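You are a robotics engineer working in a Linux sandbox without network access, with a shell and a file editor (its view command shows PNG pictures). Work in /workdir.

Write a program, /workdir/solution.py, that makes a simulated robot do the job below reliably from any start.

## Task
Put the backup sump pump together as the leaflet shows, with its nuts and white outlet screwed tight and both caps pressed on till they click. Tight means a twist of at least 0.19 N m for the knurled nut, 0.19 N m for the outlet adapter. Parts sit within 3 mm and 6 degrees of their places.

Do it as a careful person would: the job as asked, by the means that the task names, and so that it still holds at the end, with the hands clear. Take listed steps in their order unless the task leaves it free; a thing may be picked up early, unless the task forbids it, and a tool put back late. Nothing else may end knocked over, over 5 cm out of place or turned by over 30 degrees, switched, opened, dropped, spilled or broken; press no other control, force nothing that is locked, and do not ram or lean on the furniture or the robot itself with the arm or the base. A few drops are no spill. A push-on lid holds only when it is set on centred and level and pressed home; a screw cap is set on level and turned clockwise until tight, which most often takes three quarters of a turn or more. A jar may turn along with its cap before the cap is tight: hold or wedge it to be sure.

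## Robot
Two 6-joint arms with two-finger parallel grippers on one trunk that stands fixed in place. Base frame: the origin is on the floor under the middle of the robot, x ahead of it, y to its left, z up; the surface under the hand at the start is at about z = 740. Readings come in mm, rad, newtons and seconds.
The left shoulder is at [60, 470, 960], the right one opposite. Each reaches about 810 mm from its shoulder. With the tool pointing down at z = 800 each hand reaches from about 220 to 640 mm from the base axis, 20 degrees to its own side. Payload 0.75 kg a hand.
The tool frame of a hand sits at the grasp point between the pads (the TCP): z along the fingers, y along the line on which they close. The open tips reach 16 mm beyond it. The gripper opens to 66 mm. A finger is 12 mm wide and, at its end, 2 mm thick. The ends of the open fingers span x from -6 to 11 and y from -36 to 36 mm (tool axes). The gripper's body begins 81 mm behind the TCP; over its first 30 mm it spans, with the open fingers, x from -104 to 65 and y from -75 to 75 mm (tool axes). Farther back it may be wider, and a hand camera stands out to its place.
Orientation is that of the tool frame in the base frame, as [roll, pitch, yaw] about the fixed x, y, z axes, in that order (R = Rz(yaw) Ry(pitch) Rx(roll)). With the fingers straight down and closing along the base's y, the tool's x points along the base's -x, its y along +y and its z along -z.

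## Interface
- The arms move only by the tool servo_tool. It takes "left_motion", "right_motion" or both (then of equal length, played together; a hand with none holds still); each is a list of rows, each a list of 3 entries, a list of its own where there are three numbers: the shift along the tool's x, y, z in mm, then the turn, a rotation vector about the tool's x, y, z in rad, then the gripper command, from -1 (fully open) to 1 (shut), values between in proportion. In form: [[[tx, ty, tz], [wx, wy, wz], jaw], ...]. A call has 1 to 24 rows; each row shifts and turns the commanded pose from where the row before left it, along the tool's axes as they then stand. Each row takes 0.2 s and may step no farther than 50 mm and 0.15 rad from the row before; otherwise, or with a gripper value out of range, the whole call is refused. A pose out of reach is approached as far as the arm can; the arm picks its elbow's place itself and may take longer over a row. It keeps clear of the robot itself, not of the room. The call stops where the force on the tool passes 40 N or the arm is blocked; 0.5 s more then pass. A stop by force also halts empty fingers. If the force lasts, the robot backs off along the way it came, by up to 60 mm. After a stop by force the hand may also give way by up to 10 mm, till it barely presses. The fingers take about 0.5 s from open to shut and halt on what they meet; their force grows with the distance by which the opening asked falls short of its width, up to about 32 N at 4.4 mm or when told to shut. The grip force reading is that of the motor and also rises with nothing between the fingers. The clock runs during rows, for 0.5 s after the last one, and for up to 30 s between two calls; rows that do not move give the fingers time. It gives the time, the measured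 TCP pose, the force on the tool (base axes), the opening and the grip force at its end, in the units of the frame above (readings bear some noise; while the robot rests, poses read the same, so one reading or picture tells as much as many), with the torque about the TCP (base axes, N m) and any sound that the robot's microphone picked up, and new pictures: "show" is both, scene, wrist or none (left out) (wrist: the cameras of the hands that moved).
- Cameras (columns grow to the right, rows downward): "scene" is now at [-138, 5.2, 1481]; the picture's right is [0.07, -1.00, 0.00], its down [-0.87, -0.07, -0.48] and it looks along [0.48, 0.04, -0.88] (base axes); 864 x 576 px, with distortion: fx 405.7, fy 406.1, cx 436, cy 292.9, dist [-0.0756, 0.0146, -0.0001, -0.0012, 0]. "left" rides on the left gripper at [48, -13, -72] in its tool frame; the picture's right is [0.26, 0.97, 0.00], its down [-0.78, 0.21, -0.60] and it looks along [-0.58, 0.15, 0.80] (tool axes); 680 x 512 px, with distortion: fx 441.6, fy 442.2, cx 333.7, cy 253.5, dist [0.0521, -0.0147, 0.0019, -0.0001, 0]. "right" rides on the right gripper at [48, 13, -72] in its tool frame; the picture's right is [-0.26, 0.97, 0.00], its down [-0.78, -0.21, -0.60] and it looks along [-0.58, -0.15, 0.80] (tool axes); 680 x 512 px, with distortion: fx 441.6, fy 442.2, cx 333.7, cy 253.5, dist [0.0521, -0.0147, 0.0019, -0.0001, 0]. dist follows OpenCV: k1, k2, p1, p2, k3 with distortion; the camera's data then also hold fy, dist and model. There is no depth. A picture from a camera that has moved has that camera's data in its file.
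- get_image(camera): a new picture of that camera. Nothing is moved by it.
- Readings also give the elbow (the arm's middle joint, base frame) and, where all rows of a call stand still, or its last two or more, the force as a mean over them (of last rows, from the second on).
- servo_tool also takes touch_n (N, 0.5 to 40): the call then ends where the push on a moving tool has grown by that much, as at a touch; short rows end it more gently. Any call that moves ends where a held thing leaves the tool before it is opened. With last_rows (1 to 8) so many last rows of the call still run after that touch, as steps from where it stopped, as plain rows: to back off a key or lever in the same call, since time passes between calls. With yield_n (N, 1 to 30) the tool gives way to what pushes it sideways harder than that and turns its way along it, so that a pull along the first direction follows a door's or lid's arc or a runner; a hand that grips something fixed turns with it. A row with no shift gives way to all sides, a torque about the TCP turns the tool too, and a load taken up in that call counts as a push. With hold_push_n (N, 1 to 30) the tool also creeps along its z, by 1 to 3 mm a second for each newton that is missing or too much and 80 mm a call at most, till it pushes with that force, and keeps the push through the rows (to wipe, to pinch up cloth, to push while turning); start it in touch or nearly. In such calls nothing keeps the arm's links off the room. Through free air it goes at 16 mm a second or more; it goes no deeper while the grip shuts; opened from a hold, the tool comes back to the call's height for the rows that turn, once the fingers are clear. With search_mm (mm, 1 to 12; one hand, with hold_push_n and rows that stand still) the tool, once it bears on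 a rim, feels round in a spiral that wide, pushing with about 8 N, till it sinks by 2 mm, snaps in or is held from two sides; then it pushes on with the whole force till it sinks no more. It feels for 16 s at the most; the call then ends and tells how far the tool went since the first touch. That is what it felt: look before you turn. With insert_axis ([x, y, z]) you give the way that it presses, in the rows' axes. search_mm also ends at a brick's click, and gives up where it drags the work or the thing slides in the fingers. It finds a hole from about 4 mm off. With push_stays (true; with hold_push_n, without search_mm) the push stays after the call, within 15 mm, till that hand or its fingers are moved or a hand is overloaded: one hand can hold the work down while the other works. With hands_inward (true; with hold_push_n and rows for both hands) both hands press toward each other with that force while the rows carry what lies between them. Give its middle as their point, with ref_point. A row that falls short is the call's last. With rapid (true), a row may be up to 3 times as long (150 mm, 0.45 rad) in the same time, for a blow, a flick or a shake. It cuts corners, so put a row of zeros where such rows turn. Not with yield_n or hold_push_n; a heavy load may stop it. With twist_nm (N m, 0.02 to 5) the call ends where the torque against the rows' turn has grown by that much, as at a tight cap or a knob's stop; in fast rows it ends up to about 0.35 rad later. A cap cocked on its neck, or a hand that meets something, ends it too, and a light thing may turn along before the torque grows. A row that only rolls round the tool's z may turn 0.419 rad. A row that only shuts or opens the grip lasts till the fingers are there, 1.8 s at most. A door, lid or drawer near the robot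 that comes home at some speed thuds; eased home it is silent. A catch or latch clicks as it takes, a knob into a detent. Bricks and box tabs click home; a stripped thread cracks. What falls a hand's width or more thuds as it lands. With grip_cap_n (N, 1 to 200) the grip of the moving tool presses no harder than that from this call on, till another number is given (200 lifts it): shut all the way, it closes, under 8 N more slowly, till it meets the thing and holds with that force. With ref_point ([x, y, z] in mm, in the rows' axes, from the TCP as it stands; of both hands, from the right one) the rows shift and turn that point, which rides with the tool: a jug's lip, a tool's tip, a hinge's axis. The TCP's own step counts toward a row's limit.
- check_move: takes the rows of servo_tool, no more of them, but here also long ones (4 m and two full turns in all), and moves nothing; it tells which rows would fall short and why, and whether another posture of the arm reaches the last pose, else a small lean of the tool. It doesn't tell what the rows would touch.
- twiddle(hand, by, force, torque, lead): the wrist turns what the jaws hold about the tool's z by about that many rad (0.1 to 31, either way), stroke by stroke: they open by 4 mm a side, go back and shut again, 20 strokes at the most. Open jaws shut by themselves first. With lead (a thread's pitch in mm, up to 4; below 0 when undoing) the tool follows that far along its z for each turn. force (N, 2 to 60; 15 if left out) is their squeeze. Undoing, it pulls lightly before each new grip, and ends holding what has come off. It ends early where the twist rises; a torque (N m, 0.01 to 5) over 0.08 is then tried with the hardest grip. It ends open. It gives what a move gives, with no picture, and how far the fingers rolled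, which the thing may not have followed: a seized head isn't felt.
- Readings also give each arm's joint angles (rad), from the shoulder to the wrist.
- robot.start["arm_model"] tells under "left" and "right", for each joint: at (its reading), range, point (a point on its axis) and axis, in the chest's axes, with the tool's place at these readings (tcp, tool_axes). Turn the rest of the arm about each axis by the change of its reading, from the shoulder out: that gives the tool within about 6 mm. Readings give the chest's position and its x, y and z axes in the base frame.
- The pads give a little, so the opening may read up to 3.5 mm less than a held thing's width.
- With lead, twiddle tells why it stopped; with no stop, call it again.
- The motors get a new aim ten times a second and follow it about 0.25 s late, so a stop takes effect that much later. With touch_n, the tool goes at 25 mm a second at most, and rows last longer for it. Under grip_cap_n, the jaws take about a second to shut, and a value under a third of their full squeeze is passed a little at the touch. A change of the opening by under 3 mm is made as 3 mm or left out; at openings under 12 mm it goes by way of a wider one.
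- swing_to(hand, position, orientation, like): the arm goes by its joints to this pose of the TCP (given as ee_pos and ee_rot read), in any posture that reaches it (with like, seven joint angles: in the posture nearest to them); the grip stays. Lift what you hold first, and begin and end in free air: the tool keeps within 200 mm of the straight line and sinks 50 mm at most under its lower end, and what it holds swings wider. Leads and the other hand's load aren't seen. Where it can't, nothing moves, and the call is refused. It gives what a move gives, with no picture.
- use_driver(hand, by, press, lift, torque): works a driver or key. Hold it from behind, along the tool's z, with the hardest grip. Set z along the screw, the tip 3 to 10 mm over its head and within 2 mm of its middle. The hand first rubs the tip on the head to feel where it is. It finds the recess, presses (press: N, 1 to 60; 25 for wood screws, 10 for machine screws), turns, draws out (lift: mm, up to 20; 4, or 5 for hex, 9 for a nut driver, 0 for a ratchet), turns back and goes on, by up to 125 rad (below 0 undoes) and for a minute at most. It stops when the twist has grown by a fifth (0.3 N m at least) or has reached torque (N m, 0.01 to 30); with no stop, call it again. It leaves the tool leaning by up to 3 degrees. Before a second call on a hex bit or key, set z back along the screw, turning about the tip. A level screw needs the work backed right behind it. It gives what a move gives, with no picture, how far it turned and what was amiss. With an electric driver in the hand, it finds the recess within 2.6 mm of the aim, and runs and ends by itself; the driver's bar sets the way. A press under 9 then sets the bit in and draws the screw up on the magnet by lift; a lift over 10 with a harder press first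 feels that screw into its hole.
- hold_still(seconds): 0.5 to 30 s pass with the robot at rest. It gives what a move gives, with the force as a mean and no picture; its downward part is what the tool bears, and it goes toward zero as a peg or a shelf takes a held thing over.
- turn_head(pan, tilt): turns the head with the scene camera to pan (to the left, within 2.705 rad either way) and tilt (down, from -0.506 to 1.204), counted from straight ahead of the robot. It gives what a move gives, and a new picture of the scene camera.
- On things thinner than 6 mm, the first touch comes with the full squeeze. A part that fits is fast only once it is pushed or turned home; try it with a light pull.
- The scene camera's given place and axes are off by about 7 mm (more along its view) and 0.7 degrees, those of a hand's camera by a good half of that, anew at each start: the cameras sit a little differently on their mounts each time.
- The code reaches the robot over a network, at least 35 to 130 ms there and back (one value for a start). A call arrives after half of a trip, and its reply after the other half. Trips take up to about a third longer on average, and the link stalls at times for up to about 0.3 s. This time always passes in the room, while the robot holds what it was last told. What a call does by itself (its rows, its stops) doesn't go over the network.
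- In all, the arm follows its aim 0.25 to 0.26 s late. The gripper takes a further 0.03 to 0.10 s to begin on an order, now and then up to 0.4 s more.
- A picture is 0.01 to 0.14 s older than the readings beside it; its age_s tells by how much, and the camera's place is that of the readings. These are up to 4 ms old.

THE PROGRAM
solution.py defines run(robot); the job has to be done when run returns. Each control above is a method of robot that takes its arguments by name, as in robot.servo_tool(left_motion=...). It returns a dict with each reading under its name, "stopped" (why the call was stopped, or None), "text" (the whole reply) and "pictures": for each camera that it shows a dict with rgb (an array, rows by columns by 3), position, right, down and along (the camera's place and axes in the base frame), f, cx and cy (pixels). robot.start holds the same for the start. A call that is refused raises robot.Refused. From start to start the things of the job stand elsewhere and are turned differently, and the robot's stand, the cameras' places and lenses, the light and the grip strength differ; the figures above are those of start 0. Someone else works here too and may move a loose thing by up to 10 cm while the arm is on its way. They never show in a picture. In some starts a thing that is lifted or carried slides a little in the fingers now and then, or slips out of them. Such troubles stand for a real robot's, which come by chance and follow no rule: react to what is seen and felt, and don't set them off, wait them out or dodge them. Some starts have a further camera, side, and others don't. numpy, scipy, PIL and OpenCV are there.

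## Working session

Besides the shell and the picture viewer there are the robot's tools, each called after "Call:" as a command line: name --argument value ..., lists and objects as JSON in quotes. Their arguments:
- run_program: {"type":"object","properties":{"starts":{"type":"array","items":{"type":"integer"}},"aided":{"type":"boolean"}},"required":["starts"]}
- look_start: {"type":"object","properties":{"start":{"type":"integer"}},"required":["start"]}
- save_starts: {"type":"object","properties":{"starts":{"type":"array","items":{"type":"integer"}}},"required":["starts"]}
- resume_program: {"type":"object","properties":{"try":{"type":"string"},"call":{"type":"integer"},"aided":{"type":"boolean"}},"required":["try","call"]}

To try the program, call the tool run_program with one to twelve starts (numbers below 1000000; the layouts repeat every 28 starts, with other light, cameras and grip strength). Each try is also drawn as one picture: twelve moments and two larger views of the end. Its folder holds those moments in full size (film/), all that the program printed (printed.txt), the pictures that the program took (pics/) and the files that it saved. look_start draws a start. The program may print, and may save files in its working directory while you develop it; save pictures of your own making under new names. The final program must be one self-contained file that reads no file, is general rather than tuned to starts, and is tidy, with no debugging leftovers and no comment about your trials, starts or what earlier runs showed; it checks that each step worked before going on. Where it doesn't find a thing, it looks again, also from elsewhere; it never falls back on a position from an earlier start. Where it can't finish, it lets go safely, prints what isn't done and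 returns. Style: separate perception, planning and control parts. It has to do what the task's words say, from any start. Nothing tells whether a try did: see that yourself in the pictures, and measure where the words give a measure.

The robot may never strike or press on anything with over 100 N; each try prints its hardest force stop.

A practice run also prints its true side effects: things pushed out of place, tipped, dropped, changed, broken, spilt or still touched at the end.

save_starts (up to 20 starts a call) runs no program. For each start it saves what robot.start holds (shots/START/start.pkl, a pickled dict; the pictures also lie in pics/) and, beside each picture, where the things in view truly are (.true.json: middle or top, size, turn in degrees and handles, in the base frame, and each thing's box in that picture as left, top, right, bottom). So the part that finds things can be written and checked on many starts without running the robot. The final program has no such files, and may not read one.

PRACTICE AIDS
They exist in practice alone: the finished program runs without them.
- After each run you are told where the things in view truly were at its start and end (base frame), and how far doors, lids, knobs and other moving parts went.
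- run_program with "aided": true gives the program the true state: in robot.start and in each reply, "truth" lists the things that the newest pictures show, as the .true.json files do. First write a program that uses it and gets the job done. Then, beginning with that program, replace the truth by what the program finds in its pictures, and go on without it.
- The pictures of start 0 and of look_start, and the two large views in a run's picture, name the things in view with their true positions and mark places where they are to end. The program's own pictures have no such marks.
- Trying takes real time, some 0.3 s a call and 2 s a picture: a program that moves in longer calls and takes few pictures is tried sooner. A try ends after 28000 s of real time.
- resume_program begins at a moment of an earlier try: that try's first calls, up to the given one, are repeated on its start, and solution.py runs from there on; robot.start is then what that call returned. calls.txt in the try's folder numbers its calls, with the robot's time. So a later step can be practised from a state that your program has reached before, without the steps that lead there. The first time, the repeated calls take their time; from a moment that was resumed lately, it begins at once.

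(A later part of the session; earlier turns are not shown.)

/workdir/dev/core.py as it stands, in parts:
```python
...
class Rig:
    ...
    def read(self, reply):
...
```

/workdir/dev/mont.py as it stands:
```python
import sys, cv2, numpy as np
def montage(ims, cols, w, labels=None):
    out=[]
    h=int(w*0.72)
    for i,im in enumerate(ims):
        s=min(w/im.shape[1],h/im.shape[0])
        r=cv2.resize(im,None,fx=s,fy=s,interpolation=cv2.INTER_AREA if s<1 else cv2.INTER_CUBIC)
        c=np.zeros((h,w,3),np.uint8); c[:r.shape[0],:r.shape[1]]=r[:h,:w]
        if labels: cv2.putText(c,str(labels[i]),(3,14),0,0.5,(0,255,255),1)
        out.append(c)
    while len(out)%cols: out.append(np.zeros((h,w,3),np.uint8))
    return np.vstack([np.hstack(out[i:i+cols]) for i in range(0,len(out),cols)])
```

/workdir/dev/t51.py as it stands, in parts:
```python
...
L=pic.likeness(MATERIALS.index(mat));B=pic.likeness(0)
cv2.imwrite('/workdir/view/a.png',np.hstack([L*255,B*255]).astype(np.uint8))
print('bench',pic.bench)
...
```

Call:
run_program --starts '[1000,1001,1002,1003,1004,1005,1006,1007,1008,1009]'

```text
start 1000: the program did not end by itself; ended at 108 s after 26 calls; force stops 0; side effects: none; picture: runs/050_start1000/film.png
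truly, at the start (base frame, mm): pump housing middle [595.0, 56.0, 782.0], turned -94.0 degrees; impeller shaft middle [640.0, -145.0, 782.0], turned -90.0 degrees; impeller middle [537.0, 568.0, 766.0], turned -5.0 degrees; seal ring middle [425.0, 335.0, 755.0], turned -90.0 degrees; pump motor middle [591.0, 297.0, 776.0], turned -78.0 degrees; check poppet middle [726.0, -266.0, 759.0], turned 44.0 degrees; riser pipe middle [468.0, -239.0, 780.0], turned 109.0 degrees; float rod middle [640.0, -265.0, 811.0], turned -90.0 degrees; float bumper middle [579.0, -291.0, 747.0], turned 48.0 degrees; float middle [573.0, -375.0, 765.0], turned 164.0 degrees; knurled nut middle [372.0, 114.0, 748.0], turned 148.0 degrees; knurled nut middle [347.0, -127.0, 748.0], turned 133.0 degrees; knurled nut middle [367.0, 231.0, 748.0], turned -34.0 degrees; terminal cap middle [729.0, 344.0, 750.0], turned 44.0 degrees; outlet adapter middle [555.0, -196.0, 763.0], turned 62.0 degrees; float stop middle [360.0, -9.0, 749.0], turned -80.0 degrees
truly, at the end (base frame, mm): pump housing middle [595.0, 56.0, 782.0], turned -94.0 degrees; impeller shaft middle [640.0, -145.0, 782.0], turned -90.0 degrees; impeller middle [537.0, 568.0, 766.0], turned -5.0 degrees; seal ring middle [425.0, 335.0, 755.0], turned -90.0 degrees; pump motor middle [591.0, 297.0, 776.0], turned -78.0 degrees; check poppet middle [726.0, -266.0, 759.0], turned 44.0 degrees; riser pipe middle [468.0, -239.0, 780.0], turned 109.0 degrees; float rod middle [640.0, -265.0, 811.0], turned -90.0 degrees; float bumper middle [579.0, -291.0, 747.0], turned 48.0 degrees; float middle [573.0, -375.0, 765.0], turned 164.0 degrees; knurled nut middle [372.0, 114.0, 748.0], turned 148.0 degrees; knurled nut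 middle [347.0, -127.0, 748.0], turned 133.0 degrees; knurled nut middle [367.0, 231.0, 748.0], turned -34.0 degrees; terminal cap middle [729.0, 344.0, 750.0], turned 44.0 degrees; outlet adapter middle [555.0, -196.0, 763.0], turned 62.0 degrees; float stop middle [360.0, -9.0, 749.0], turned -80.0 degrees
truly, parts that move: utility light switch turns from 0 (shut) to 50 (open) degrees: 50 at the start, 50 to 50 on the way, 50 at the end

start 1001: the program ran to its end; ended at 1840 s after 659 calls; force stops 0; side effects: none; picture: runs/050_start1001/film.png
truly, at the start (base frame, mm): pump housing middle [603.0, 99.0, 782.0], turned -88.0 degrees; impeller shaft middle [640.0, -145.0, 782.0], turned -90.0 degrees; impeller middle [519.0, 466.0, 766.0], turned 180.0 degrees; seal ring middle [455.0, 336.0, 750.0], turned -85.0 degrees; pump motor middle [605.0, 325.0, 776.0], turned -90.0 degrees; check poppet middle [462.0, -377.0, 759.0], turned -124.0 degrees; riser pipe middle [504.0, -232.0, 780.0], turned -11.0 degrees; float rod middle [640.0, -265.0, 811.0], turned -90.0 degrees; float bumper middle [382.0, -147.0, 747.0], turned -157.0 degrees; float middle [597.0, -345.0, 765.0], turned -17.0 degrees; knurled nut middle [371.0, 2.0, 748.0], turned -161.0 degrees; knurled nut middle [551.0, -89.0, 748.0], turned -19.0 degrees; knurled nut middle [364.0, 94.0, 748.0], turned -61.0 degrees; terminal cap middle [672.0, 492.0, 750.0], turned -74.0 degrees; outlet adapter middle [711.0, -352.0, 763.0], turned 178.0 degrees; float stop middle [495.0, -137.0, 749.0], turned 105.0 degrees
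truly, at the end (base frame, mm): pump housing middle [410.0, 157.0, 782.0], turned -72.0 degrees; seal ring middle [409.0, 162.0, 789.0], turned -113.0 degrees; pump motor middle [418.0, 165.0, 828.0], turned -72.0 degrees; riser pipe middle [444.0, 51.0, 855.0], turned 156.0 degrees; float rod middle [374.0, 274.0, 815.0], turned 41.0 degrees; float middle [373.0, 273.0, 809.0], turned 38.0 degrees; knurled nut middle [361.0, 206.0, 820.0], turned -156.0 degrees; knurled nut middle [395.0, 100.0, 820.0], turned -41.0 degrees; knurled nut middle [469.0, 182.0, 820.0], turned -80.0 degrees; terminal cap middle [408.0, 162.0, 864.0], turned -116.0 degrees; outlet adapter middle [444.0, 50.0, 814.0], turned -133.0 degrees; float stop middle [374.0, 274.0, 882.0], turned 124.0 degrees
Setback: the nut is not seen where it should be.
The nut withstands 0.32 N m.
The nut withstands 0.30 N m.
The nut withstands 0.41 N m.
The nut withstands 0.39 N m.
The nut withstands 0.32 N m.
The nut withstands 0.37 N m.
The adapter withstands 0.32 N m.
The pump is together; 2 clicks were heard.

start 1002: the program ran to its end; ended at 2097 s after 775 calls; force stops 0; side effects: none; picture: runs/050_start1002/film.png
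truly, at the start (base frame, mm): pump housing middle [629.0, 100.0, 782.0], turned -93.0 degrees; impeller shaft middle [690.0, -95.0, 782.0], turned -90.0 degrees; impeller middle [486.0, 514.0, 766.0], turned -16.0 degrees; seal ring middle [475.0, 385.0, 755.0], turned -90.0 degrees; pump motor middle [656.0, 358.0, 776.0], turned 43.0 degrees; check poppet middle [730.0, -165.0, 759.0], turned -104.0 degrees; riser pipe middle [456.0, -262.0, 780.0], turned -33.0 degrees; float rod middle [690.0, -215.0, 811.0], turned -90.0 degrees; float bumper middle [599.0, -121.0, 747.0], turned -163.0 degrees; float middle [505.0, -167.0, 765.0], turned -19.0 degrees; knurled nut middle [502.0, 219.0, 748.0], turned -116.0 degrees; knurled nut middle [480.0, 288.0, 748.0], turned -46.0 degrees; knurled nut middle [464.0, 139.0, 748.0], turned 0.0 degrees; terminal cap middle [734.0, 532.0, 750.0], turned -95.0 degrees; outlet adapter middle [609.0, -313.0, 763.0], turned -144.0 degrees; float stop middle [404.0, -61.0, 749.0], turned 8.0 degrees
truly, at the end (base frame, mm): pump housing middle [452.0, 180.0, 782.0], turned -77.0 degrees; pump motor middle [459.0, 189.0, 828.0], turned -77.0 degrees; riser pipe middle [476.0, 71.0, 855.0], turned 107.0 degrees; float rod middle [425.0, 299.0, 815.0], turned 10.0 degrees; float middle [425.0, 298.0, 809.0], turned 9.0 degrees; knurled nut middle [407.0, 233.0, 820.0], turned -59.0 degrees; knurled nut middle [431.0, 125.0, 820.0], turned -92.0 degrees; knurled nut middle [513.0, 200.0, 820.0], turned -35.0 degrees; terminal cap middle [450.0, 187.0, 864.0], turned 83.0 degrees; outlet adapter middle [476.0, 71.0, 814.0], turned -49.0 degrees; float stop middle [425.0, 299.0, 882.0], turned 82.0 degrees
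truly, parts that move: utility light switch turns from 0 (shut) to 50 (open) degrees: 50 at the start, 50 to 50 on the way, 50 at the end
Setback: the shaft does not go in.
The nut withstands 0.34 N m.
The nut withstands 0.27 N m.
The nut withstands 0.30 N m.
The nut withstands 0.34 N m.
The nut withstands 0.38 N m.
The nut withstands 0.30 N m.
The adapter withstands 0.35 N m.
The pump is together; 2 clicks were heard.

start 1003: the program ran to its end; ended at 1730 s after 621 calls; force stops 0; side effects: none; picture: runs/050_start1003/film.png
truly, at the start (base frame, mm): pump housing middle [518.0, 140.0, 782.0], turned -93.0 degrees; impeller shaft middle [590.0, -95.0, 782.0], turned -90.0 degrees; impeller middle [359.0, 535.0, 766.0], turned -116.0 degrees; seal ring middle [381.0, 417.0, 755.0], turned -90.0 degrees; pump motor middle [548.0, 427.0, 776.0], turned -12.0 degrees; check poppet middle [394.0, 40.0, 759.0], turned 158.0 degrees; riser pipe middle [400.0, -43.0, 780.0], turned 26.0 degrees; float rod middle [590.0, -215.0, 811.0], turned -90.0 degrees; float bumper middle [405.0, 228.0, 747.0], turned 110.0 degrees; float middle [637.0, -343.0, 765.0], turned -7.0 degrees; knurled nut middle [352.0, 282.0, 748.0], turned 12.0 degrees; knurled nut middle [345.0, 85.0, 748.0], turned -15.0 degrees; knurled nut middle [496.0, -265.0, 748.0], turned -41.0 degrees; terminal cap middle [526.0, 588.0, 750.0], turned -44.0 degrees; outlet adapter middle [358.0, -181.0, 763.0], turned 9.0 degrees; float stop middle [558.0, -40.0, 749.0], turned -14.0 degrees
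truly, at the end (base frame, mm): pump housing middle [465.0, 174.0, 782.0], turned -88.0 degrees; impeller shaft middle [465.0, 180.0, 784.0], turned 16.0 degrees; impeller middle [464.0, 180.0, 790.0], turned -175.0 degrees; seal ring middle [464.0, 181.0, 789.0], turned 176.0 degrees; pump motor middle [475.0, 180.0, 828.0], turned -87.0 degrees; check poppet middle [469.0, 63.0, 795.0], turned 146.0 degrees; riser pipe middle [470.0, 62.0, 855.0], turned 43.0 degrees; float rod middle [460.0, 296.0, 815.0], turned -17.0 degrees; float bumper middle [460.0, 296.0, 777.0], turned 31.0 degrees; float middle [460.0, 296.0, 809.0], turned 64.0 degrees; knurled nut middle [430.0, 234.0, 820.0], turned 18.0 degrees; knurled nut middle [529.0, 182.0, 820.0], turned -30.0 degrees; knurled nut middle [435.0, 123.0, 820.0], turned 116.0 degrees; terminal cap middle [465.0, 180.0, 864.0], turned -102.0 degrees; outlet adapter middle [469.0, 62.0, 814.0], turned -142.0 degrees; float stop middle [460.0, 296.0, 882.0], turned 124.0 degrees
The nut withstands 0.34 N m.
The nut withstands 0.40 N m.
The nut withstands 0.33 N m.
The nut withstands 0.33 N m.
The nut withstands 0.29 N m.
The nut withstands 0.30 N m.
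The adapter withstands 0.41 N m.
The pump is together; 2 clicks were heard.

start 1004: the program ran to its end; ended at 1812 s after 639 calls; force stops 0; side effects: none; picture: runs/050_start1004/film.png
truly, at the start (base frame, mm): pump housing middle [455.0, 93.0, 782.0], turned 7.0 degrees; impeller shaft middle [590.0, -195.0, 782.0], turned -90.0 degrees; impeller middle [707.0, 415.0, 766.0], turned -91.0 degrees; seal ring middle [403.0, 285.0, 750.0], turned -86.0 degrees; pump motor middle [546.0, 273.0, 776.0], turned -88.0 degrees; check poppet middle [640.0, 47.0, 759.0], turned -159.0 degrees; riser pipe middle [456.0, -200.0, 780.0], turned -74.0 degrees; float rod middle [590.0, -315.0, 811.0], turned -90.0 degrees; float bumper middle [400.0, -44.0, 747.0], turned 74.0 degrees; float middle [462.0, -289.0, 765.0], turned 36.0 degrees; knurled nut middle [635.0, -44.0, 748.0], turned -73.0 degrees; knurled nut middle [293.0, -99.0, 748.0], turned 144.0 degrees; knurled nut middle [341.0, -199.0, 748.0], turned -150.0 degrees; terminal cap middle [404.0, 533.0, 750.0], turned -84.0 degrees; outlet adapter middle [495.0, -118.0, 763.0], turned -50.0 degrees; float stop middle [653.0, -215.0, 749.0], turned -86.0 degrees
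truly, at the end (base frame, mm): pump housing middle [413.0, 137.0, 782.0], turned 7.0 degrees; impeller shaft middle [408.0, 137.0, 784.0], turned -19.0 degrees; impeller middle [407.0, 137.0, 790.0], turned -41.0 degrees; seal ring middle [408.0, 137.0, 789.0], turned -134.0 degrees; pump motor middle [406.0, 146.0, 828.0], turned 7.0 degrees; check poppet middle [525.0, 151.0, 795.0], turned 110.0 degrees; riser pipe middle [525.0, 151.0, 855.0], turned -22.0 degrees; float rod middle [292.0, 123.0, 815.0], turned -34.0 degrees; float bumper middle [292.0, 123.0, 777.0], turned 117.0 degrees; float middle [293.0, 122.0, 809.0], turned -174.0 degrees; knurled nut middle [466.0, 112.0, 820.0], turned -56.0 degrees; knurled nut middle [400.0, 200.0, 820.0], turned 120.0 degrees; knurled nut middle [356.0, 98.0, 820.0], turned -101.0 degrees; terminal cap middle [407.0, 136.0, 864.0], turned -141.0 degrees; outlet adapter middle [525.0, 151.0, 814.0], turned 7.0 degrees; float stop middle [292.0, 123.0, 882.0], turned -3.0 degrees
The nut withstands 0.31 N m.
The nut withstands 0.39 N m.
The nut withstands 0.31 N m.
The nut withstands 0.34 N m.
The nut withstands 0.41 N m.
The nut withstands 0.40 N m.
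The adapter withstands 0.39 N m.
The pump is together; 2 clicks were heard.

start 1005: the program ran to its end; ended at 2050 s after 687 calls; force stops 1, the hardest at 40 N; side effects: none; picture: runs/050_start1005/film.png
truly, at the start (base frame, mm): pump housing middle [484.0, 43.0, 782.0], turned -89.0 degrees; impeller shaft middle [590.0, -195.0, 782.0], turned -90.0 degrees; impeller middle [450.0, 462.0, 766.0], turned 132.0 degrees; seal ring middle [375.0, 285.0, 755.0], turned -90.0 degrees; pump motor middle [555.0, 282.0, 776.0], turned -163.0 degrees; check poppet middle [326.0, -121.0, 759.0], turned 50.0 degrees; riser pipe middle [464.0, -343.0, 780.0], turned 166.0 degrees; float rod middle [590.0, -315.0, 811.0], turned -90.0 degrees; float bumper middle [602.0, -49.0, 747.0], turned 65.0 degrees; float middle [744.0, -295.0, 765.0], turned 73.0 degrees; knurled nut middle [352.0, 26.0, 748.0], turned -81.0 degrees; knurled nut middle [379.0, -256.0, 748.0], turned -86.0 degrees; knurled nut middle [348.0, 130.0, 748.0], turned -151.0 degrees; terminal cap middle [555.0, 435.0, 750.0], turned -68.0 degrees; outlet adapter middle [448.0, -209.0, 763.0], turned -14.0 degrees; float stop middle [487.0, -134.0, 749.0], turned 9.0 degrees
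truly, at the end (base frame, mm): pump housing middle [378.0, 43.0, 782.0], turned -81.0 degrees; impeller shaft middle [377.0, 49.0, 784.0], turned -59.0 degrees; impeller middle [376.0, 49.0, 790.0], turned 90.0 degrees; seal ring middle [378.0, 49.0, 789.0], turned -76.0 degrees; pump motor middle [386.0, 51.0, 828.0], turned -81.0 degrees; check poppet middle [395.0, -68.0, 795.0], turned 51.0 degrees; riser pipe middle [395.0, -67.0, 855.0], turned -178.0 degrees; float rod middle [359.0, 163.0, 815.0], turned -70.0 degrees; float bumper middle [358.0, 163.0, 777.0], turned -69.0 degrees; float middle [358.0, 163.0, 809.0], turned 83.0 degrees; knurled nut middle [440.0, 59.0, 820.0], turned -49.0 degrees; knurled nut middle [336.0, 99.0, 820.0], turned -16.0 degrees; knurled nut middle [354.0, -11.0, 820.0], turned 98.0 degrees; terminal cap middle [377.0, 50.0, 864.0], turned -119.0 degrees; outlet adapter middle [395.0, -68.0, 814.0], turned 2.0 degrees; float stop middle [358.0, 163.0, 882.0], turned 27.0 degrees
Setback: the nut is not seen where it should be.
Setback: the nut is not seen where it should be.
The nut withstands 0.30 N m.
The nut withstands 0.31 N m.
The nut withstands 0.35 N m.
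The nut withstands 0.36 N m.
The nut withstands 0.33 N m.
The nut withstands 0.35 N m.
The adapter withstands 0.35 N m.
Setback: the right arm was stopped on its way.
The pump is together; 2 clicks were heard.

start 1006: the program ran to its end; ended at 2150 s after 757 calls; force stops 0; side effects: none; picture: runs/050_start1006/film.png
truly, at the start (base frame, mm): pump housing middle [582.0, 32.0, 782.0], turned -98.0 degrees; impeller shaft middle [640.0, -195.0, 782.0], turned -90.0 degrees; impeller middle [553.0, 476.0, 766.0], turned 4.0 degrees; seal ring middle [387.0, 221.0, 749.0], turned -90.0 degrees; pump motor middle [737.0, 327.0, 776.0], turned -80.0 degrees; check poppet middle [735.0, -330.0, 759.0], turned 63.0 degrees; riser pipe middle [443.0, -118.0, 780.0], turned 107.0 degrees; float rod middle [640.0, -315.0, 811.0], turned -90.0 degrees; float bumper middle [697.0, -242.0, 747.0], turned 140.0 degrees; float middle [521.0, -410.0, 765.0], turned -83.0 degrees; knurled nut middle [457.0, 378.0, 748.0], turned 112.0 degrees; knurled nut middle [441.0, 77.0, 748.0], turned -49.0 degrees; knurled nut middle [366.0, 15.0, 748.0], turned 94.0 degrees; terminal cap middle [548.0, 327.0, 750.0], turned 154.0 degrees; outlet adapter middle [404.0, -260.0, 763.0], turned -160.0 degrees; float stop middle [473.0, -258.0, 749.0], turned 16.0 degrees
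truly, at the end (base frame, mm): pump housing middle [480.0, 80.0, 782.0], turned -86.0 degrees; impeller middle [479.0, 87.0, 790.0], turned -24.0 degrees; seal ring middle [480.0, 87.0, 789.0], turned -73.0 degrees; pump motor middle [489.0, 87.0, 828.0], turned -86.0 degrees; riser pipe middle [486.0, -32.0, 855.0], turned 140.0 degrees; float rod middle [472.0, 202.0, 815.0], turned 58.0 degrees; float bumper middle [472.0, 202.0, 777.0], turned 68.0 degrees; float middle [471.0, 202.0, 809.0], turned 3.0 degrees; knurled nut middle [543.0, 90.0, 820.0], turned 159.0 degrees; knurled nut middle [444.0, 140.0, 820.0], turned -16.0 degrees; knurled nut middle [451.0, 29.0, 820.0], turned 163.0 degrees; terminal cap middle [479.0, 86.0, 864.0], turned 113.0 degrees; outlet adapter middle [487.0, -31.0, 814.0], turned -1.0 degrees; float stop middle [472.0, 202.0, 882.0], turned 65.0 degrees
The nut withstands 0.31 N m.
The nut withstands 0.40 N m.
The nut withstands 0.48 N m.
The nut withstands 0.46 N m.
The nut withstands 0.35 N m.
The nut withstands 0.47 N m.
The adapter withstands 0.40 N m.
Setback: the bumper is not seen where it should be.
The pump is together; 2 clicks were heard.

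start 1007: the program ran to its end; ended at 1858 s after 645 calls; force stops 0; side effects: none; picture: runs/050_start1007/film.png
truly, at the start (base frame, mm): pump housing middle [485.0, 153.0, 782.0], turned -91.0 degrees; impeller shaft middle [590.0, -45.0, 782.0], turned -90.0 degrees; impeller middle [452.0, 618.0, 766.0], turned 74.0 degrees; seal ring middle [375.0, 435.0, 755.0], turned -90.0 degrees; pump motor middle [567.0, 460.0, 776.0], turned -155.0 degrees; check poppet middle [297.0, -12.0, 759.0], turned 78.0 degrees; riser pipe middle [433.0, -118.0, 780.0], turned -180.0 degrees; float rod middle [590.0, -165.0, 811.0], turned -90.0 degrees; float bumper middle [503.0, -39.0, 747.0], turned 45.0 degrees; float middle [409.0, -224.0, 765.0], turned -168.0 degrees; knurled nut middle [620.0, 214.0, 748.0], turned 157.0 degrees; knurled nut middle [298.0, 185.0, 748.0], turned -49.0 degrees; knurled nut middle [304.0, -96.0, 748.0], turned -34.0 degrees; terminal cap middle [683.0, 599.0, 750.0], turned -143.0 degrees; outlet adapter middle [314.0, 109.0, 763.0], turned -68.0 degrees; float stop middle [343.0, -188.0, 749.0], turned 166.0 degrees
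truly, at the end (base frame, mm): pump housing middle [456.0, 175.0, 782.0], turned -83.0 degrees; impeller shaft middle [456.0, 181.0, 784.0], turned 173.0 degrees; impeller middle [456.0, 180.0, 790.0], turned 80.0 degrees; seal ring middle [452.0, 177.0, 796.0], turned -73.0 degrees; pump motor middle [468.0, 182.0, 834.0], turned -83.0 degrees; check poppet middle [297.0, -12.0, 759.0], turned 78.0 degrees; riser pipe middle [433.0, -118.0, 780.0], turned -180.0 degrees; float rod middle [590.0, -165.0, 811.0], turned -90.0 degrees; float bumper middle [503.0, -39.0, 747.0], turned 45.0 degrees; float middle [409.0, -224.0, 765.0], turned -168.0 degrees; knurled nut middle [620.0, 214.0, 748.0], turned 157.0 degrees; knurled nut middle [519.0, 188.0, 822.0], turned -18.0 degrees; knurled nut middle [419.0, 232.0, 830.0], turned -135.0 degrees; terminal cap middle [683.0, 599.0, 750.0], turned -143.0 degrees; outlet adapter middle [314.0, 109.0, 763.0], turned -68.0 degrees; float stop middle [343.0, -188.0, 749.0], turned 166.0 degrees
Setback: the fingers lost the nut while turning it.
Setback: the fingers lost the nut while turning it.
Setback: the nut is not in the hand.
Setback: the nut does not go in.
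Setback: the nut does not go in.
Setback: the nut does not go in.
Setback: the nut does not go in.
Setback: the nut is not on its seat.
Setback: the nut does not screw down.
Setback: the nut does not screw down.
Stopped: the nut does not screw down. Not done: fit the nut, fasten the nut, fit the poppet, fit the adapter, fasten the adapter, fit the riser, fit the rod, fit the bumper, fit the float, fit the cap, fit the stop.

start 1008: the program ran to its end; ended at 1784 s after 635 calls; force stops 1, the hardest at 40 N; side effects: none; picture: runs/050_start1008/film.png
truly, at the start (base frame, mm): pump housing middle [444.0, -18.0, 782.0], turned 102.0 degrees; impeller shaft middle [590.0, -195.0, 782.0], turned -90.0 degrees; impeller middle [405.0, 451.0, 766.0], turned 157.0 degrees; seal ring middle [402.0, 302.0, 752.0], turned -90.0 degrees; pump motor middle [553.0, 235.0, 776.0], turned 73.0 degrees; check poppet middle [539.0, -438.0, 759.0], turned -144.0 degrees; riser pipe middle [481.0, -465.0, 780.0], turned 126.0 degrees; float rod middle [590.0, -315.0, 811.0], turned -90.0 degrees; float bumper middle [288.0, -32.0, 747.0], turned -90.0 degrees; float middle [422.0, -264.0, 765.0], turned 106.0 degrees; knurled nut middle [431.0, -199.0, 748.0], turned -77.0 degrees; knurled nut middle [603.0, -29.0, 748.0], turned -138.0 degrees; knurled nut middle [379.0, 194.0, 748.0], turned 156.0 degrees; terminal cap middle [667.0, 483.0, 750.0], turned -83.0 degrees; outlet adapter middle [510.0, -361.0, 763.0], turned 91.0 degrees; float stop middle [441.0, -356.0, 749.0], turned 31.0 degrees
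truly, at the end (base frame, mm): pump housing middle [374.0, 57.0, 782.0], turned 93.0 degrees; impeller shaft middle [374.0, 51.0, 784.0], turned -54.0 degrees; impeller middle [374.0, 51.0, 790.0], turned 111.0 degrees; seal ring middle [375.0, 51.0, 789.0], turned -144.0 degrees; pump motor middle [364.0, 51.0, 828.0], turned 92.0 degrees; check poppet middle [369.0, 169.0, 795.0], turned 127.0 degrees; riser pipe middle [369.0, 169.0, 855.0], turned -30.0 degrees; float rod middle [379.0, -65.0, 815.0], turned -49.0 degrees; float bumper middle [380.0, -65.0, 777.0], turned -81.0 degrees; float middle [380.0, -65.0, 809.0], turned 130.0 degrees; knurled nut middle [310.0, 48.0, 820.0], turned -135.0 degrees; knurled nut middle [404.0, 108.0, 820.0], turned -46.0 degrees; knurled nut middle [409.0, -3.0, 820.0], turned 41.0 degrees; terminal cap middle [374.0, 51.0, 864.0], turned -141.0 degrees; outlet adapter middle [369.0, 169.0, 814.0], turned -141.0 degrees; float stop middle [379.0, -65.0, 882.0], turned 73.0 degrees
The nut withstands 0.34 N m.
The nut withstands 0.32 N m.
The nut withstands 0.36 N m.
The nut withstands 0.35 N m.
The nut withstands 0.35 N m.
The nut withstands 0.35 N m.
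The adapter withstands 0.44 N m.
The pump is together; 2 clicks were heard.

start 1009: the program ran to its end; ended at 1903 s after 706 calls; force stops 1, the hardest at 40 N; side effects: none; picture: runs/050_start1009/film.png
truly, at the start (base frame, mm): pump housing middle [476.0, 34.0, 782.0], turned -93.0 degrees; impeller shaft middle [590.0, -95.0, 782.0], turned -90.0 degrees; impeller middle [503.0, 483.0, 766.0], turned 18.0 degrees; seal ring middle [381.0, 365.0, 755.0], turned -93.0 degrees; pump motor middle [549.0, 280.0, 776.0], turned -179.0 degrees; check poppet middle [450.0, -204.0, 759.0], turned -95.0 degrees; riser pipe middle [391.0, -226.0, 780.0], turned -143.0 degrees; float rod middle [590.0, -215.0, 811.0], turned -90.0 degrees; float bumper middle [307.0, 120.0, 747.0], turned -2.0 degrees; float middle [311.0, 16.0, 765.0], turned -108.0 degrees; knurled nut middle [291.0, 228.0, 748.0], turned -58.0 degrees; knurled nut middle [435.0, -142.0, 748.0], turned 42.0 degrees; knurled nut middle [498.0, -191.0, 748.0], turned 124.0 degrees; terminal cap middle [761.0, 491.0, 750.0], turned -35.0 degrees; outlet adapter middle [508.0, -324.0, 763.0], turned 179.0 degrees; float stop middle [620.0, 86.0, 749.0], turned -52.0 degrees
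truly, at the end (base frame, mm): pump housing middle [418.0, 88.0, 782.0], turned -86.0 degrees; seal ring middle [418.0, 94.0, 789.0], turned -96.0 degrees; pump motor middle [428.0, 94.0, 828.0], turned -86.0 degrees; riser pipe middle [426.0, -24.0, 855.0], turned -71.0 degrees; float rod middle [409.0, 209.0, 815.0], turned -46.0 degrees; float middle [409.0, 209.0, 809.0], turned 8.0 degrees; knurled nut middle [481.0, 98.0, 820.0], turned -83.0 degrees; knurled nut middle [381.0, 147.0, 820.0], turned 106.0 degrees; knurled nut middle [389.0, 36.0, 820.0], turned 147.0 degrees; terminal cap middle [418.0, 94.0, 864.0], turned -166.0 degrees; outlet adapter middle [426.0, -24.0, 814.0], turned -115.0 degrees; float stop middle [409.0, 209.0, 882.0], turned 133.0 degrees; utility light switch middle [550.0, -546.0, 1204.0], turned to 50.0 degrees (shut 0.0, open 50.0)
truly, parts that move: utility light switch turns from 0 (shut) to 50 (open) degrees: 50 at the start, 50 to 50 on the way, 50 at the end
Setback: the impeller is not home.
Setback: the impeller is not home.
The nut withstands 0.30 N m.
The nut withstands 0.35 N m.
The nut withstands 0.36 N m.
The nut withstands 0.39 N m.
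The nut withstands 0.29 N m.
The nut withstands 0.36 N m.
Setback: the poppet is not seen where it should be.
The adapter withstands 0.38 N m.
The pump is together; 2 clicks were heard.
```

```bash
cd /workdir/runs/050_start1000; ls -la . pics | head -60; cat printed.txt; tail -8 calls.txt | cut -c1-250; uptime; free -m; ps aux --sort=-%cpu | head -5 | cut -c1-150
```

```text
.:
total 1608
drwxr-xr-x   4 agent agent    4096 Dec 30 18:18 .
drwxr-xr-x 128 agent agent    4096 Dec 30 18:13 ..
-rw-r--r--   1 agent agent     531 Jan  1  1970 calls.txt
drwxr-xr-x   2 agent agent    4096 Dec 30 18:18 film
-rw-r--r--   1 agent agent 1481458 Jan  1  1970 film.png
drwxr-xr-x   2 agent agent    4096 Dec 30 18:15 pics
-rw-r--r--   1 agent agent       0 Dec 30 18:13 printed.txt
-rw-r--r--   1 agent agent  142579 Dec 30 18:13 solution.py

pics:
total 6696
drwxr-xr-x 2 agent agent   4096 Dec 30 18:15 .
drwxr-xr-x 4 agent agent   4096 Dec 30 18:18 ..
-rw-r--r-- 1 agent agent    275 Jan  1  1970 000_left.json
-rw-r--r-- 1 agent agent 455006 Jan  1  1970 000_left.png
-rw-r--r-- 1 agent agent    278 Jan  1  1970 000_right.json
-rw-r--r-- 1 agent agent 461172 Jan  1  1970 000_right.png
-rw-r--r-- 1 agent agent    276 Jan  1  1970 000_scene.json
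-rw-r--r-- 1 agent agent 796958 Jan  1  1970 000_scene.png
-rw-r--r-- 1 agent agent    274 Jan  1  1970 011_left.json
-rw-r--r-- 1 agent agent 451071 Jan  1  1970 011_left.png
-rw-r--r-- 1 agent agent    274 Jan  1  1970 012_left.json
-rw-r--r-- 1 agent agent 479932 Jan  1  1970 012_left.png
-rw-r--r-- 1 agent agent    276 Jan  1  1970 014_left.json
-rw-r--r-- 1 agent agent 457610 Jan  1  1970 014_left.png
-rw-r--r-- 1 agent agent    275 Jan  1  1970 016_left.json
-rw-r--r-- 1 agent agent 426367 Jan  1  1970 016_left.png
-rw-r--r-- 1 agent agent    273 Jan  1  1970 020_left.json
-rw-r--r-- 1 agent agent 446243 Jan  1  1970 020_left.png
-rw-r--r-- 1 agent agent    274 Jan  1  1970 026_right.json
-rw-r--r-- 1 agent agent 463615 Jan  1  1970 026_right.png
-rw-r--r-- 1 agent agent    276 Jan  1  1970 027_right.json
-rw-r--r-- 1 agent agent 493716 Jan  1  1970 027_right.png
-rw-r--r-- 1 agent agent    275 Jan  1  1970 029_right.json
-rw-r--r-- 1 agent agent 481176 Jan  1  1970 029_right.png
-rw-r--r-- 1 agent agent    275 Jan  1  1970 031_right.json
-rw-r--r-- 1 agent agent 455665 Jan  1  1970 031_right.png
-rw-r--r-- 1 agent agent    276 Jan  1  1970 035_right.json
-rw-r--r-- 1 agent agent 452298 Jan  1  1970 035_right.png
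-rw-r--r-- 1 agent agent    275 Jan  1  1970 041_left.json
-rw-r--r-- 1 agent agent 434761 Jan  1  1970 041_left.png
19 69.9 s servo_tool
20 75.0 s servo_tool
21 80.5 s servo_tool
22 82.4 s servo_tool
23 88.8 s servo_tool
24 91.1 s servo_tool
25 105.0 s servo_tool
26 107.8 s servo_tool
 20:47:38 up 1 day,  5:59,  0 users,  load average: 0.00, 0.00, 0.00
               total        used        free      shared  buff/cache   available
Mem:            3984         326        3715          13         132        3657
Swap:              0           0           0
USER       PID %CPU %MEM    VSZ   RSS TTY      STAT START   TIME COMMAND
root         1  0.4  0.3  67352 15360 ?        S<Ll Dec29   8:47 /process_api --firecracker-init --addr 0.0.0.0:2024 --max-ws-buffer-size 32768 --bloc
root        51  0.1  0.0      0     0 ?        S    Dec29   2:05 [kswapd0]
root        15  0.0  0.0      0     0 ?        I    Dec29   0:20 [rcu_preempt]
```

```bash
cd /workdir/runs/050_start1007; ls . film; ls pics | wc -l; ls pics | head -5; sed -n 1,3p calls.txt | cut -c1-300
```

```text
.:
calls.txt
film
film.png
pics
printed.txt
solution.py

film:
00_0s.png
01_49s.png
02_114s.png
03_168s.png
04_265s.png
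05_432s.png
06_670s.png
07_871s.png
08_1081s.png
09_1266s.png
10_1560s.png
11_1858s.png
534
000_left.json
000_left.png
000_right.json
000_right.png
000_scene.json
1 0.9 s swing_to
2 6.3 s servo_tool
3 7.1 s swing_to
```

View /workdir/runs/050_start1007/film.png

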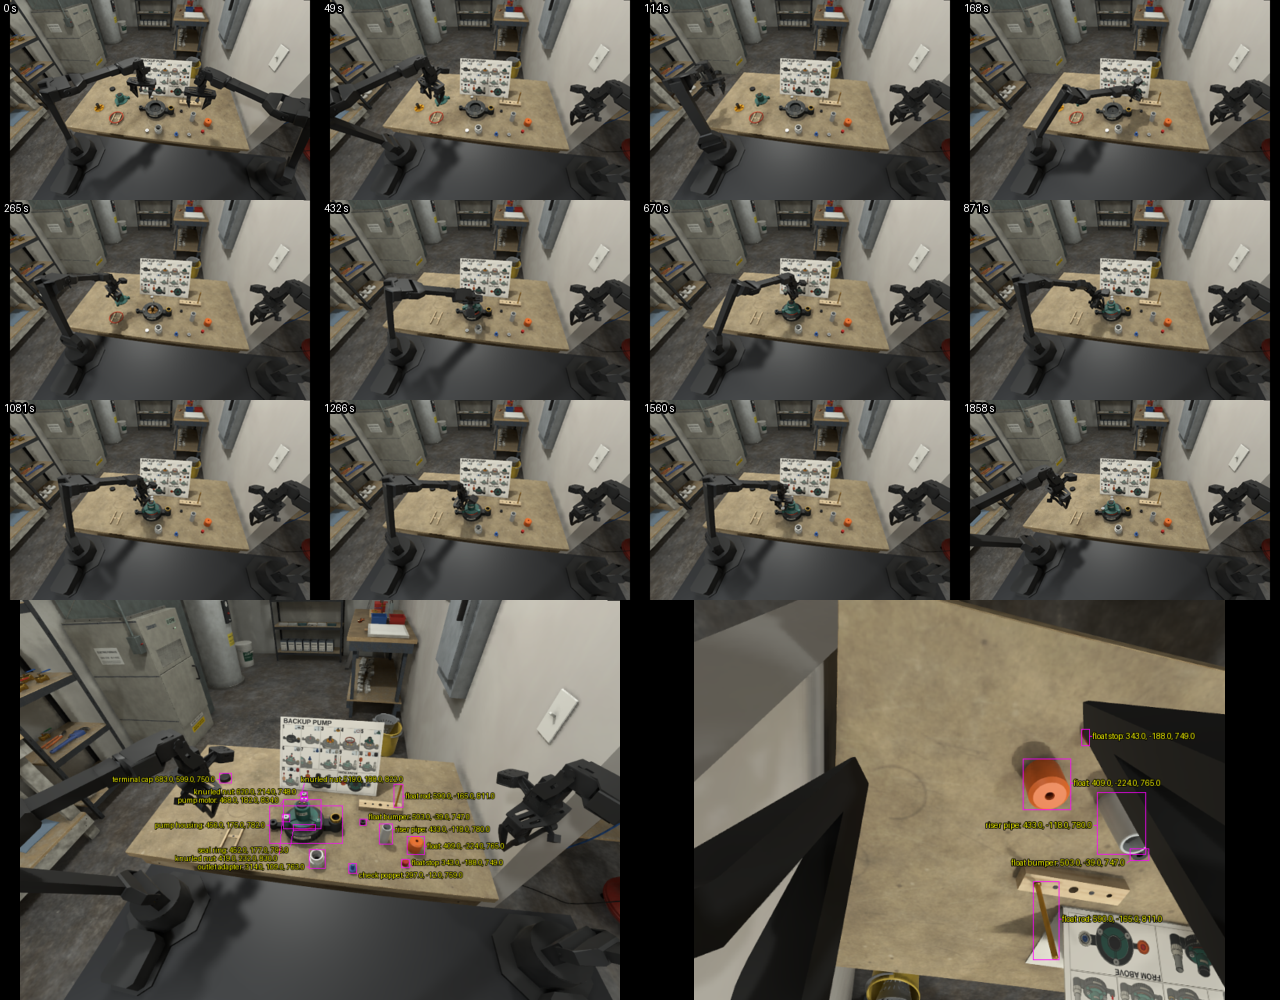

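```bash
cd /workdir/dev; cat > pv.py <<'E'
"""python pv.py run a b : montage of the program's pictures numbered a..b"""
import sys,glob,cv2,os
from mont import montage
d=sorted(glob.glob(f'/workdir/runs/{sys.argv[1]}*'))[-1];a,b=map(int,sys.argv[2:4]);ims=[]
for f in sorted(glob.glob(d+'/pics/*.png'),key=lambda f:int(os.path.basename(f).split('_')[0])):
    if a<=int(os.path.basename(f).split('_')[0])<=b:
        im=(255*(cv2.imread(f)/255.)**.75).astype('uint8');cv2.putText(im,os.path.basename(f)[:-4],(5,28),0,1,(0,255,255),2);ims.append(im)
cols=2 if len(ims)<=4 else 3 if len(ims)<=9 else 4
cv2.imwrite('/workdir/view/a.png',montage(ims,cols,680 if cols<3 else 520 if cols==3 else 400))
E
python pv.py 050_start1007 104 135
```

```text
(no output)
```

View /workdir/view/a.png

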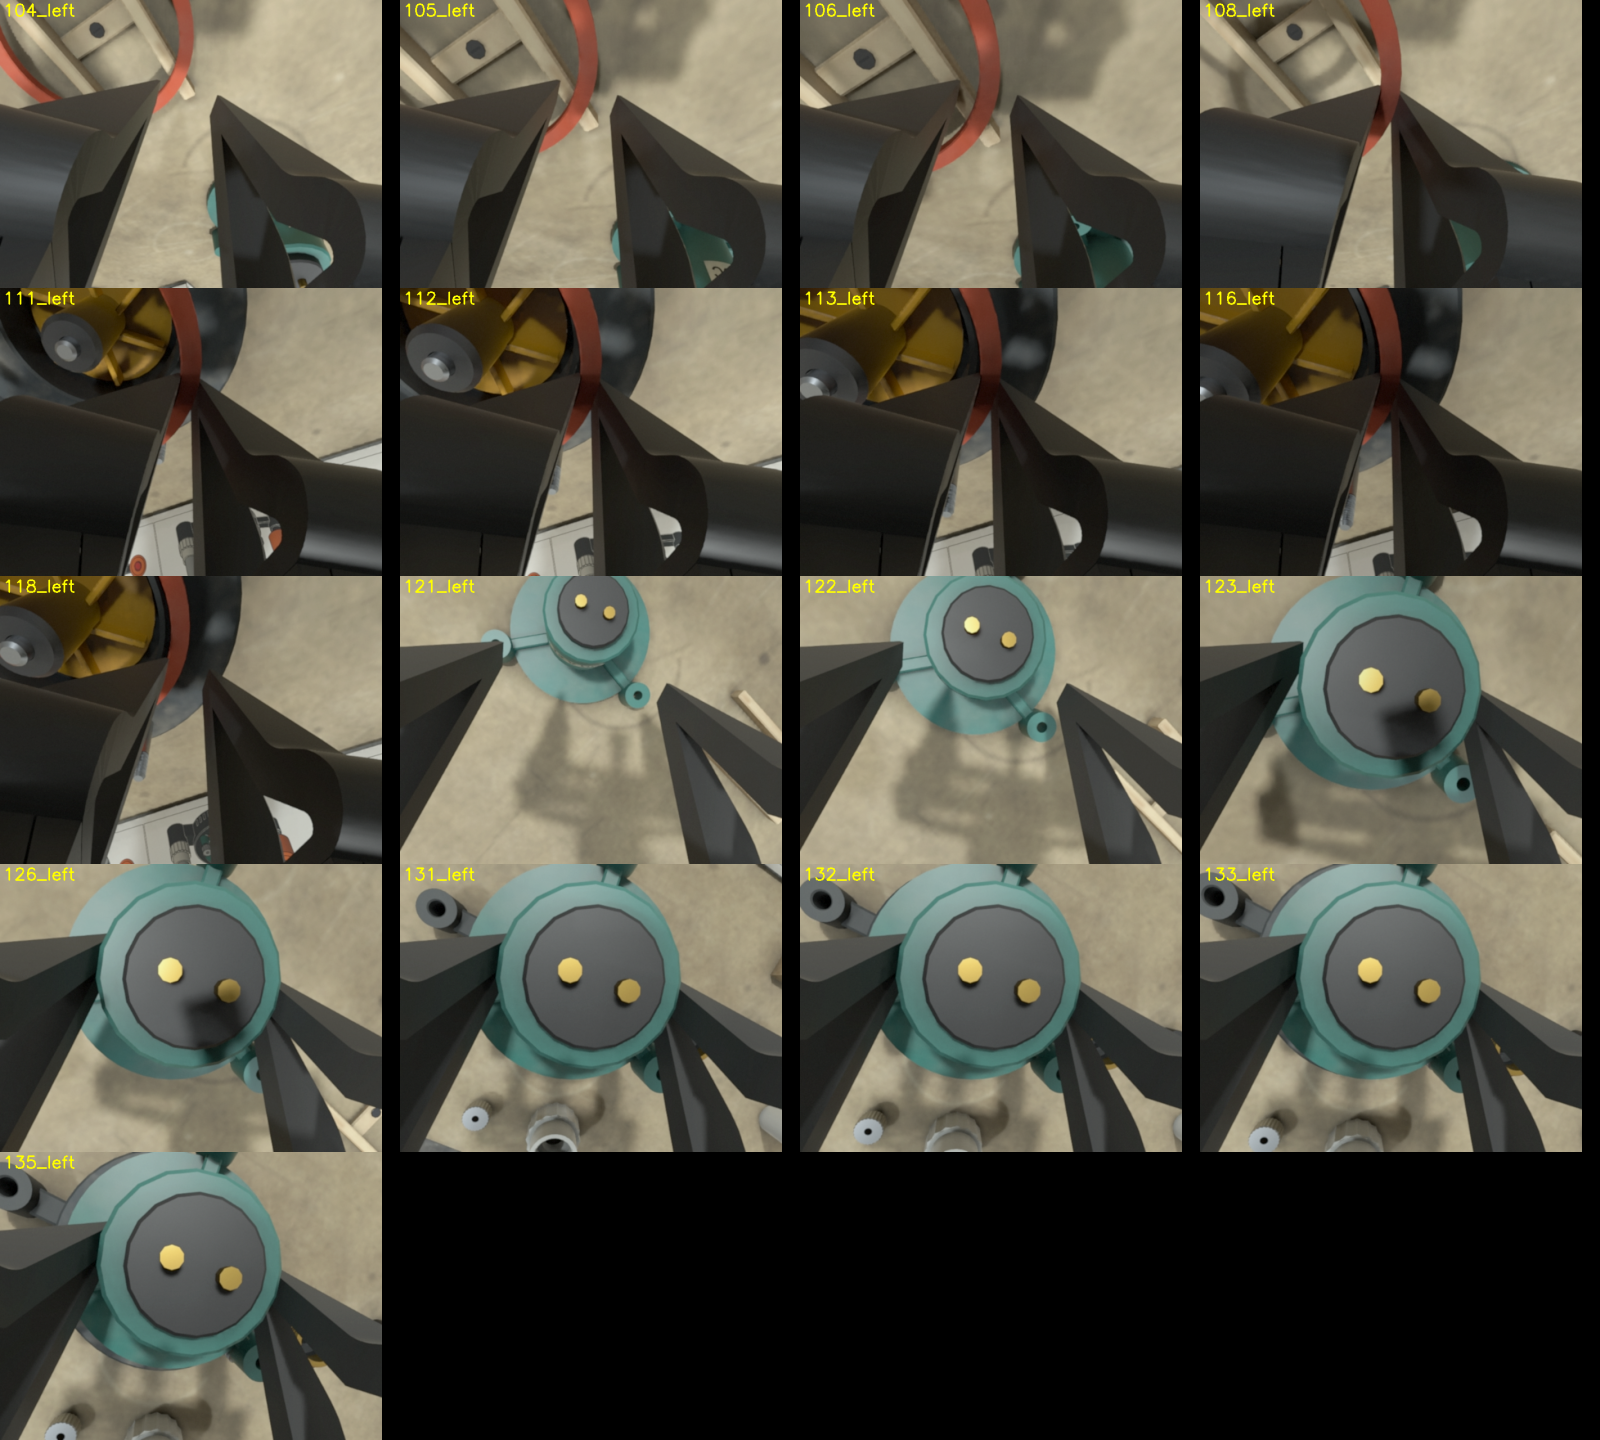

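```bash
cd /workdir/dev; python - <<'E'
import cv2,numpy as np
from mont import montage
d='/workdir/runs/050_start1007/pics/';g=lambda f:(255*(cv2.imread(f)/255.)**.55).astype('uint8')
ims=[g(d+f'{n}_left.png') for n in (116,118,138,141,142,144)]
ims+=[cv2.imread(f'/workdir/runs/049_start49/ov/{n:03d}.jpg') for n in map(int,__import__('re').findall(r'^ *(?:403.6|406.0|430.5) +pic (\d+)',open('/workdir/runs/049_start49/log.txt').read(),8))]
cv2.imwrite('/workdir/view/a.png',montage(ims,3,520))
E
W=130 ./lg 049_start49 | grep -v '? ' | awk '$1>405 && $1<520' | grep -v settle | head -30;  W=130 ./lg 049_start55 | awk '/===== motor/{f=1} /===== nut/{f=0} f' | grep -E ' at |lowered|rests|pressed|SETBACK|TRUE pump motor'
```

```text
 406.0   REGAINED ring
 406.0     pic 82 left seen housing shaft impeller motor | miss
 406.0   rests [0.1 1.5 8. ] tilt 10.67
 406.0    TRUE pump housing in housing [-0.  0.  0.] foot [740.0, 824.0] tilt 0 yaw -70.0
 406.0    TRUE seal ring in housing [ 0.6 -0.2 56. ] foot [783.0, 814.0] tilt 10 yaw -96.0
 406.0 SETBACK the ring is not on its seat
 408.3 search [] right 77.65 [323.6 -50.2 937.5]
 424.1     pic 83 right seen nut impeller nut shaft cap housing motor | miss ring1
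 424.1 search [] right 29.79 [ 415.7 -110.8  904.2]
 430.5 lost ring
 430.5     pic 84 right seen nut impeller nut shaft ring housing motor | miss
 430.5 [real 434] ===== ring
 432.4 [real 435] CHECKPOINT fit ring call 176 432.4_3784_-1122
 432.4 [real 435] ===== motor
 432.4 leg motor left goal 6.39 goal [ 0. 14.] lean 19.0
 448.2     pic 85 left seen cap motor | miss
 449.8     pic 86 left seen cap motor | miss
 452.4     pic 87 left seen motor | miss
 454.1   shut motor 55.3 32.9
 454.1   slide [-10.   17.3   0. ] torque 13.05460381888088 left [-10.   17.3   0. ]
 456.1   slide [-10.   17.3   0. ] torque 12.683287160562504 left [ 0.7  1.9 -0.3]
 458.3     pic 88 left seen cap motor | miss
 458.3   in hand [ 0.9  0.   0.8  0.  -0.3  0.1]
 471.1     pic 89 left seen housing motor | miss
 472.8     pic 90 left seen housing motor | miss
 472.8   at [ 0.2 -0.9 47.2] tilt 0.06 [0. 0.]
 474.4     pic 91 left seen housing motor | miss
 474.4   at [-0.1  0.2 36.6] tilt 0.27 [0. 0.]
 476.4     pic 92 left seen housing motor | miss
 476.4   lowered [ 0.4  0.6 22.6] tilt 0.24 [0.0, -0.4, -1.9]
 312.4   at [ 0.3 -0.  46.5] tilt 0.26 [0. 0.]
 314.1   at [ 0.5  0.6 36.6] tilt 0.34 [0. 0.]
 316.7   lowered [-0.  -0.6 23.2] tilt 0.37 [0.4, -0.9, -2.8]
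 316.7    TRUE pump motor in housing [-0.7 -1.  75.5] foot [815.0, 889.0] tilt 1 yaw -88.0
 319.1   lowered [ 0.1 -0.3 -0.4] tilt 0.07 [-0.4, -1.2, 0.3]
 319.1    TRUE pump motor in housing [-0.5 -1.  52. ] foot [792.0, 866.0] tilt 0 yaw -87.0
 322.2   rests [ 0.1 -0.3 -0.3] tilt 0.17
 322.2    TRUE pump motor in housing [-0.7 -1.  52. ] foot [792.0, 865.0] tilt 0 yaw -88.0
```

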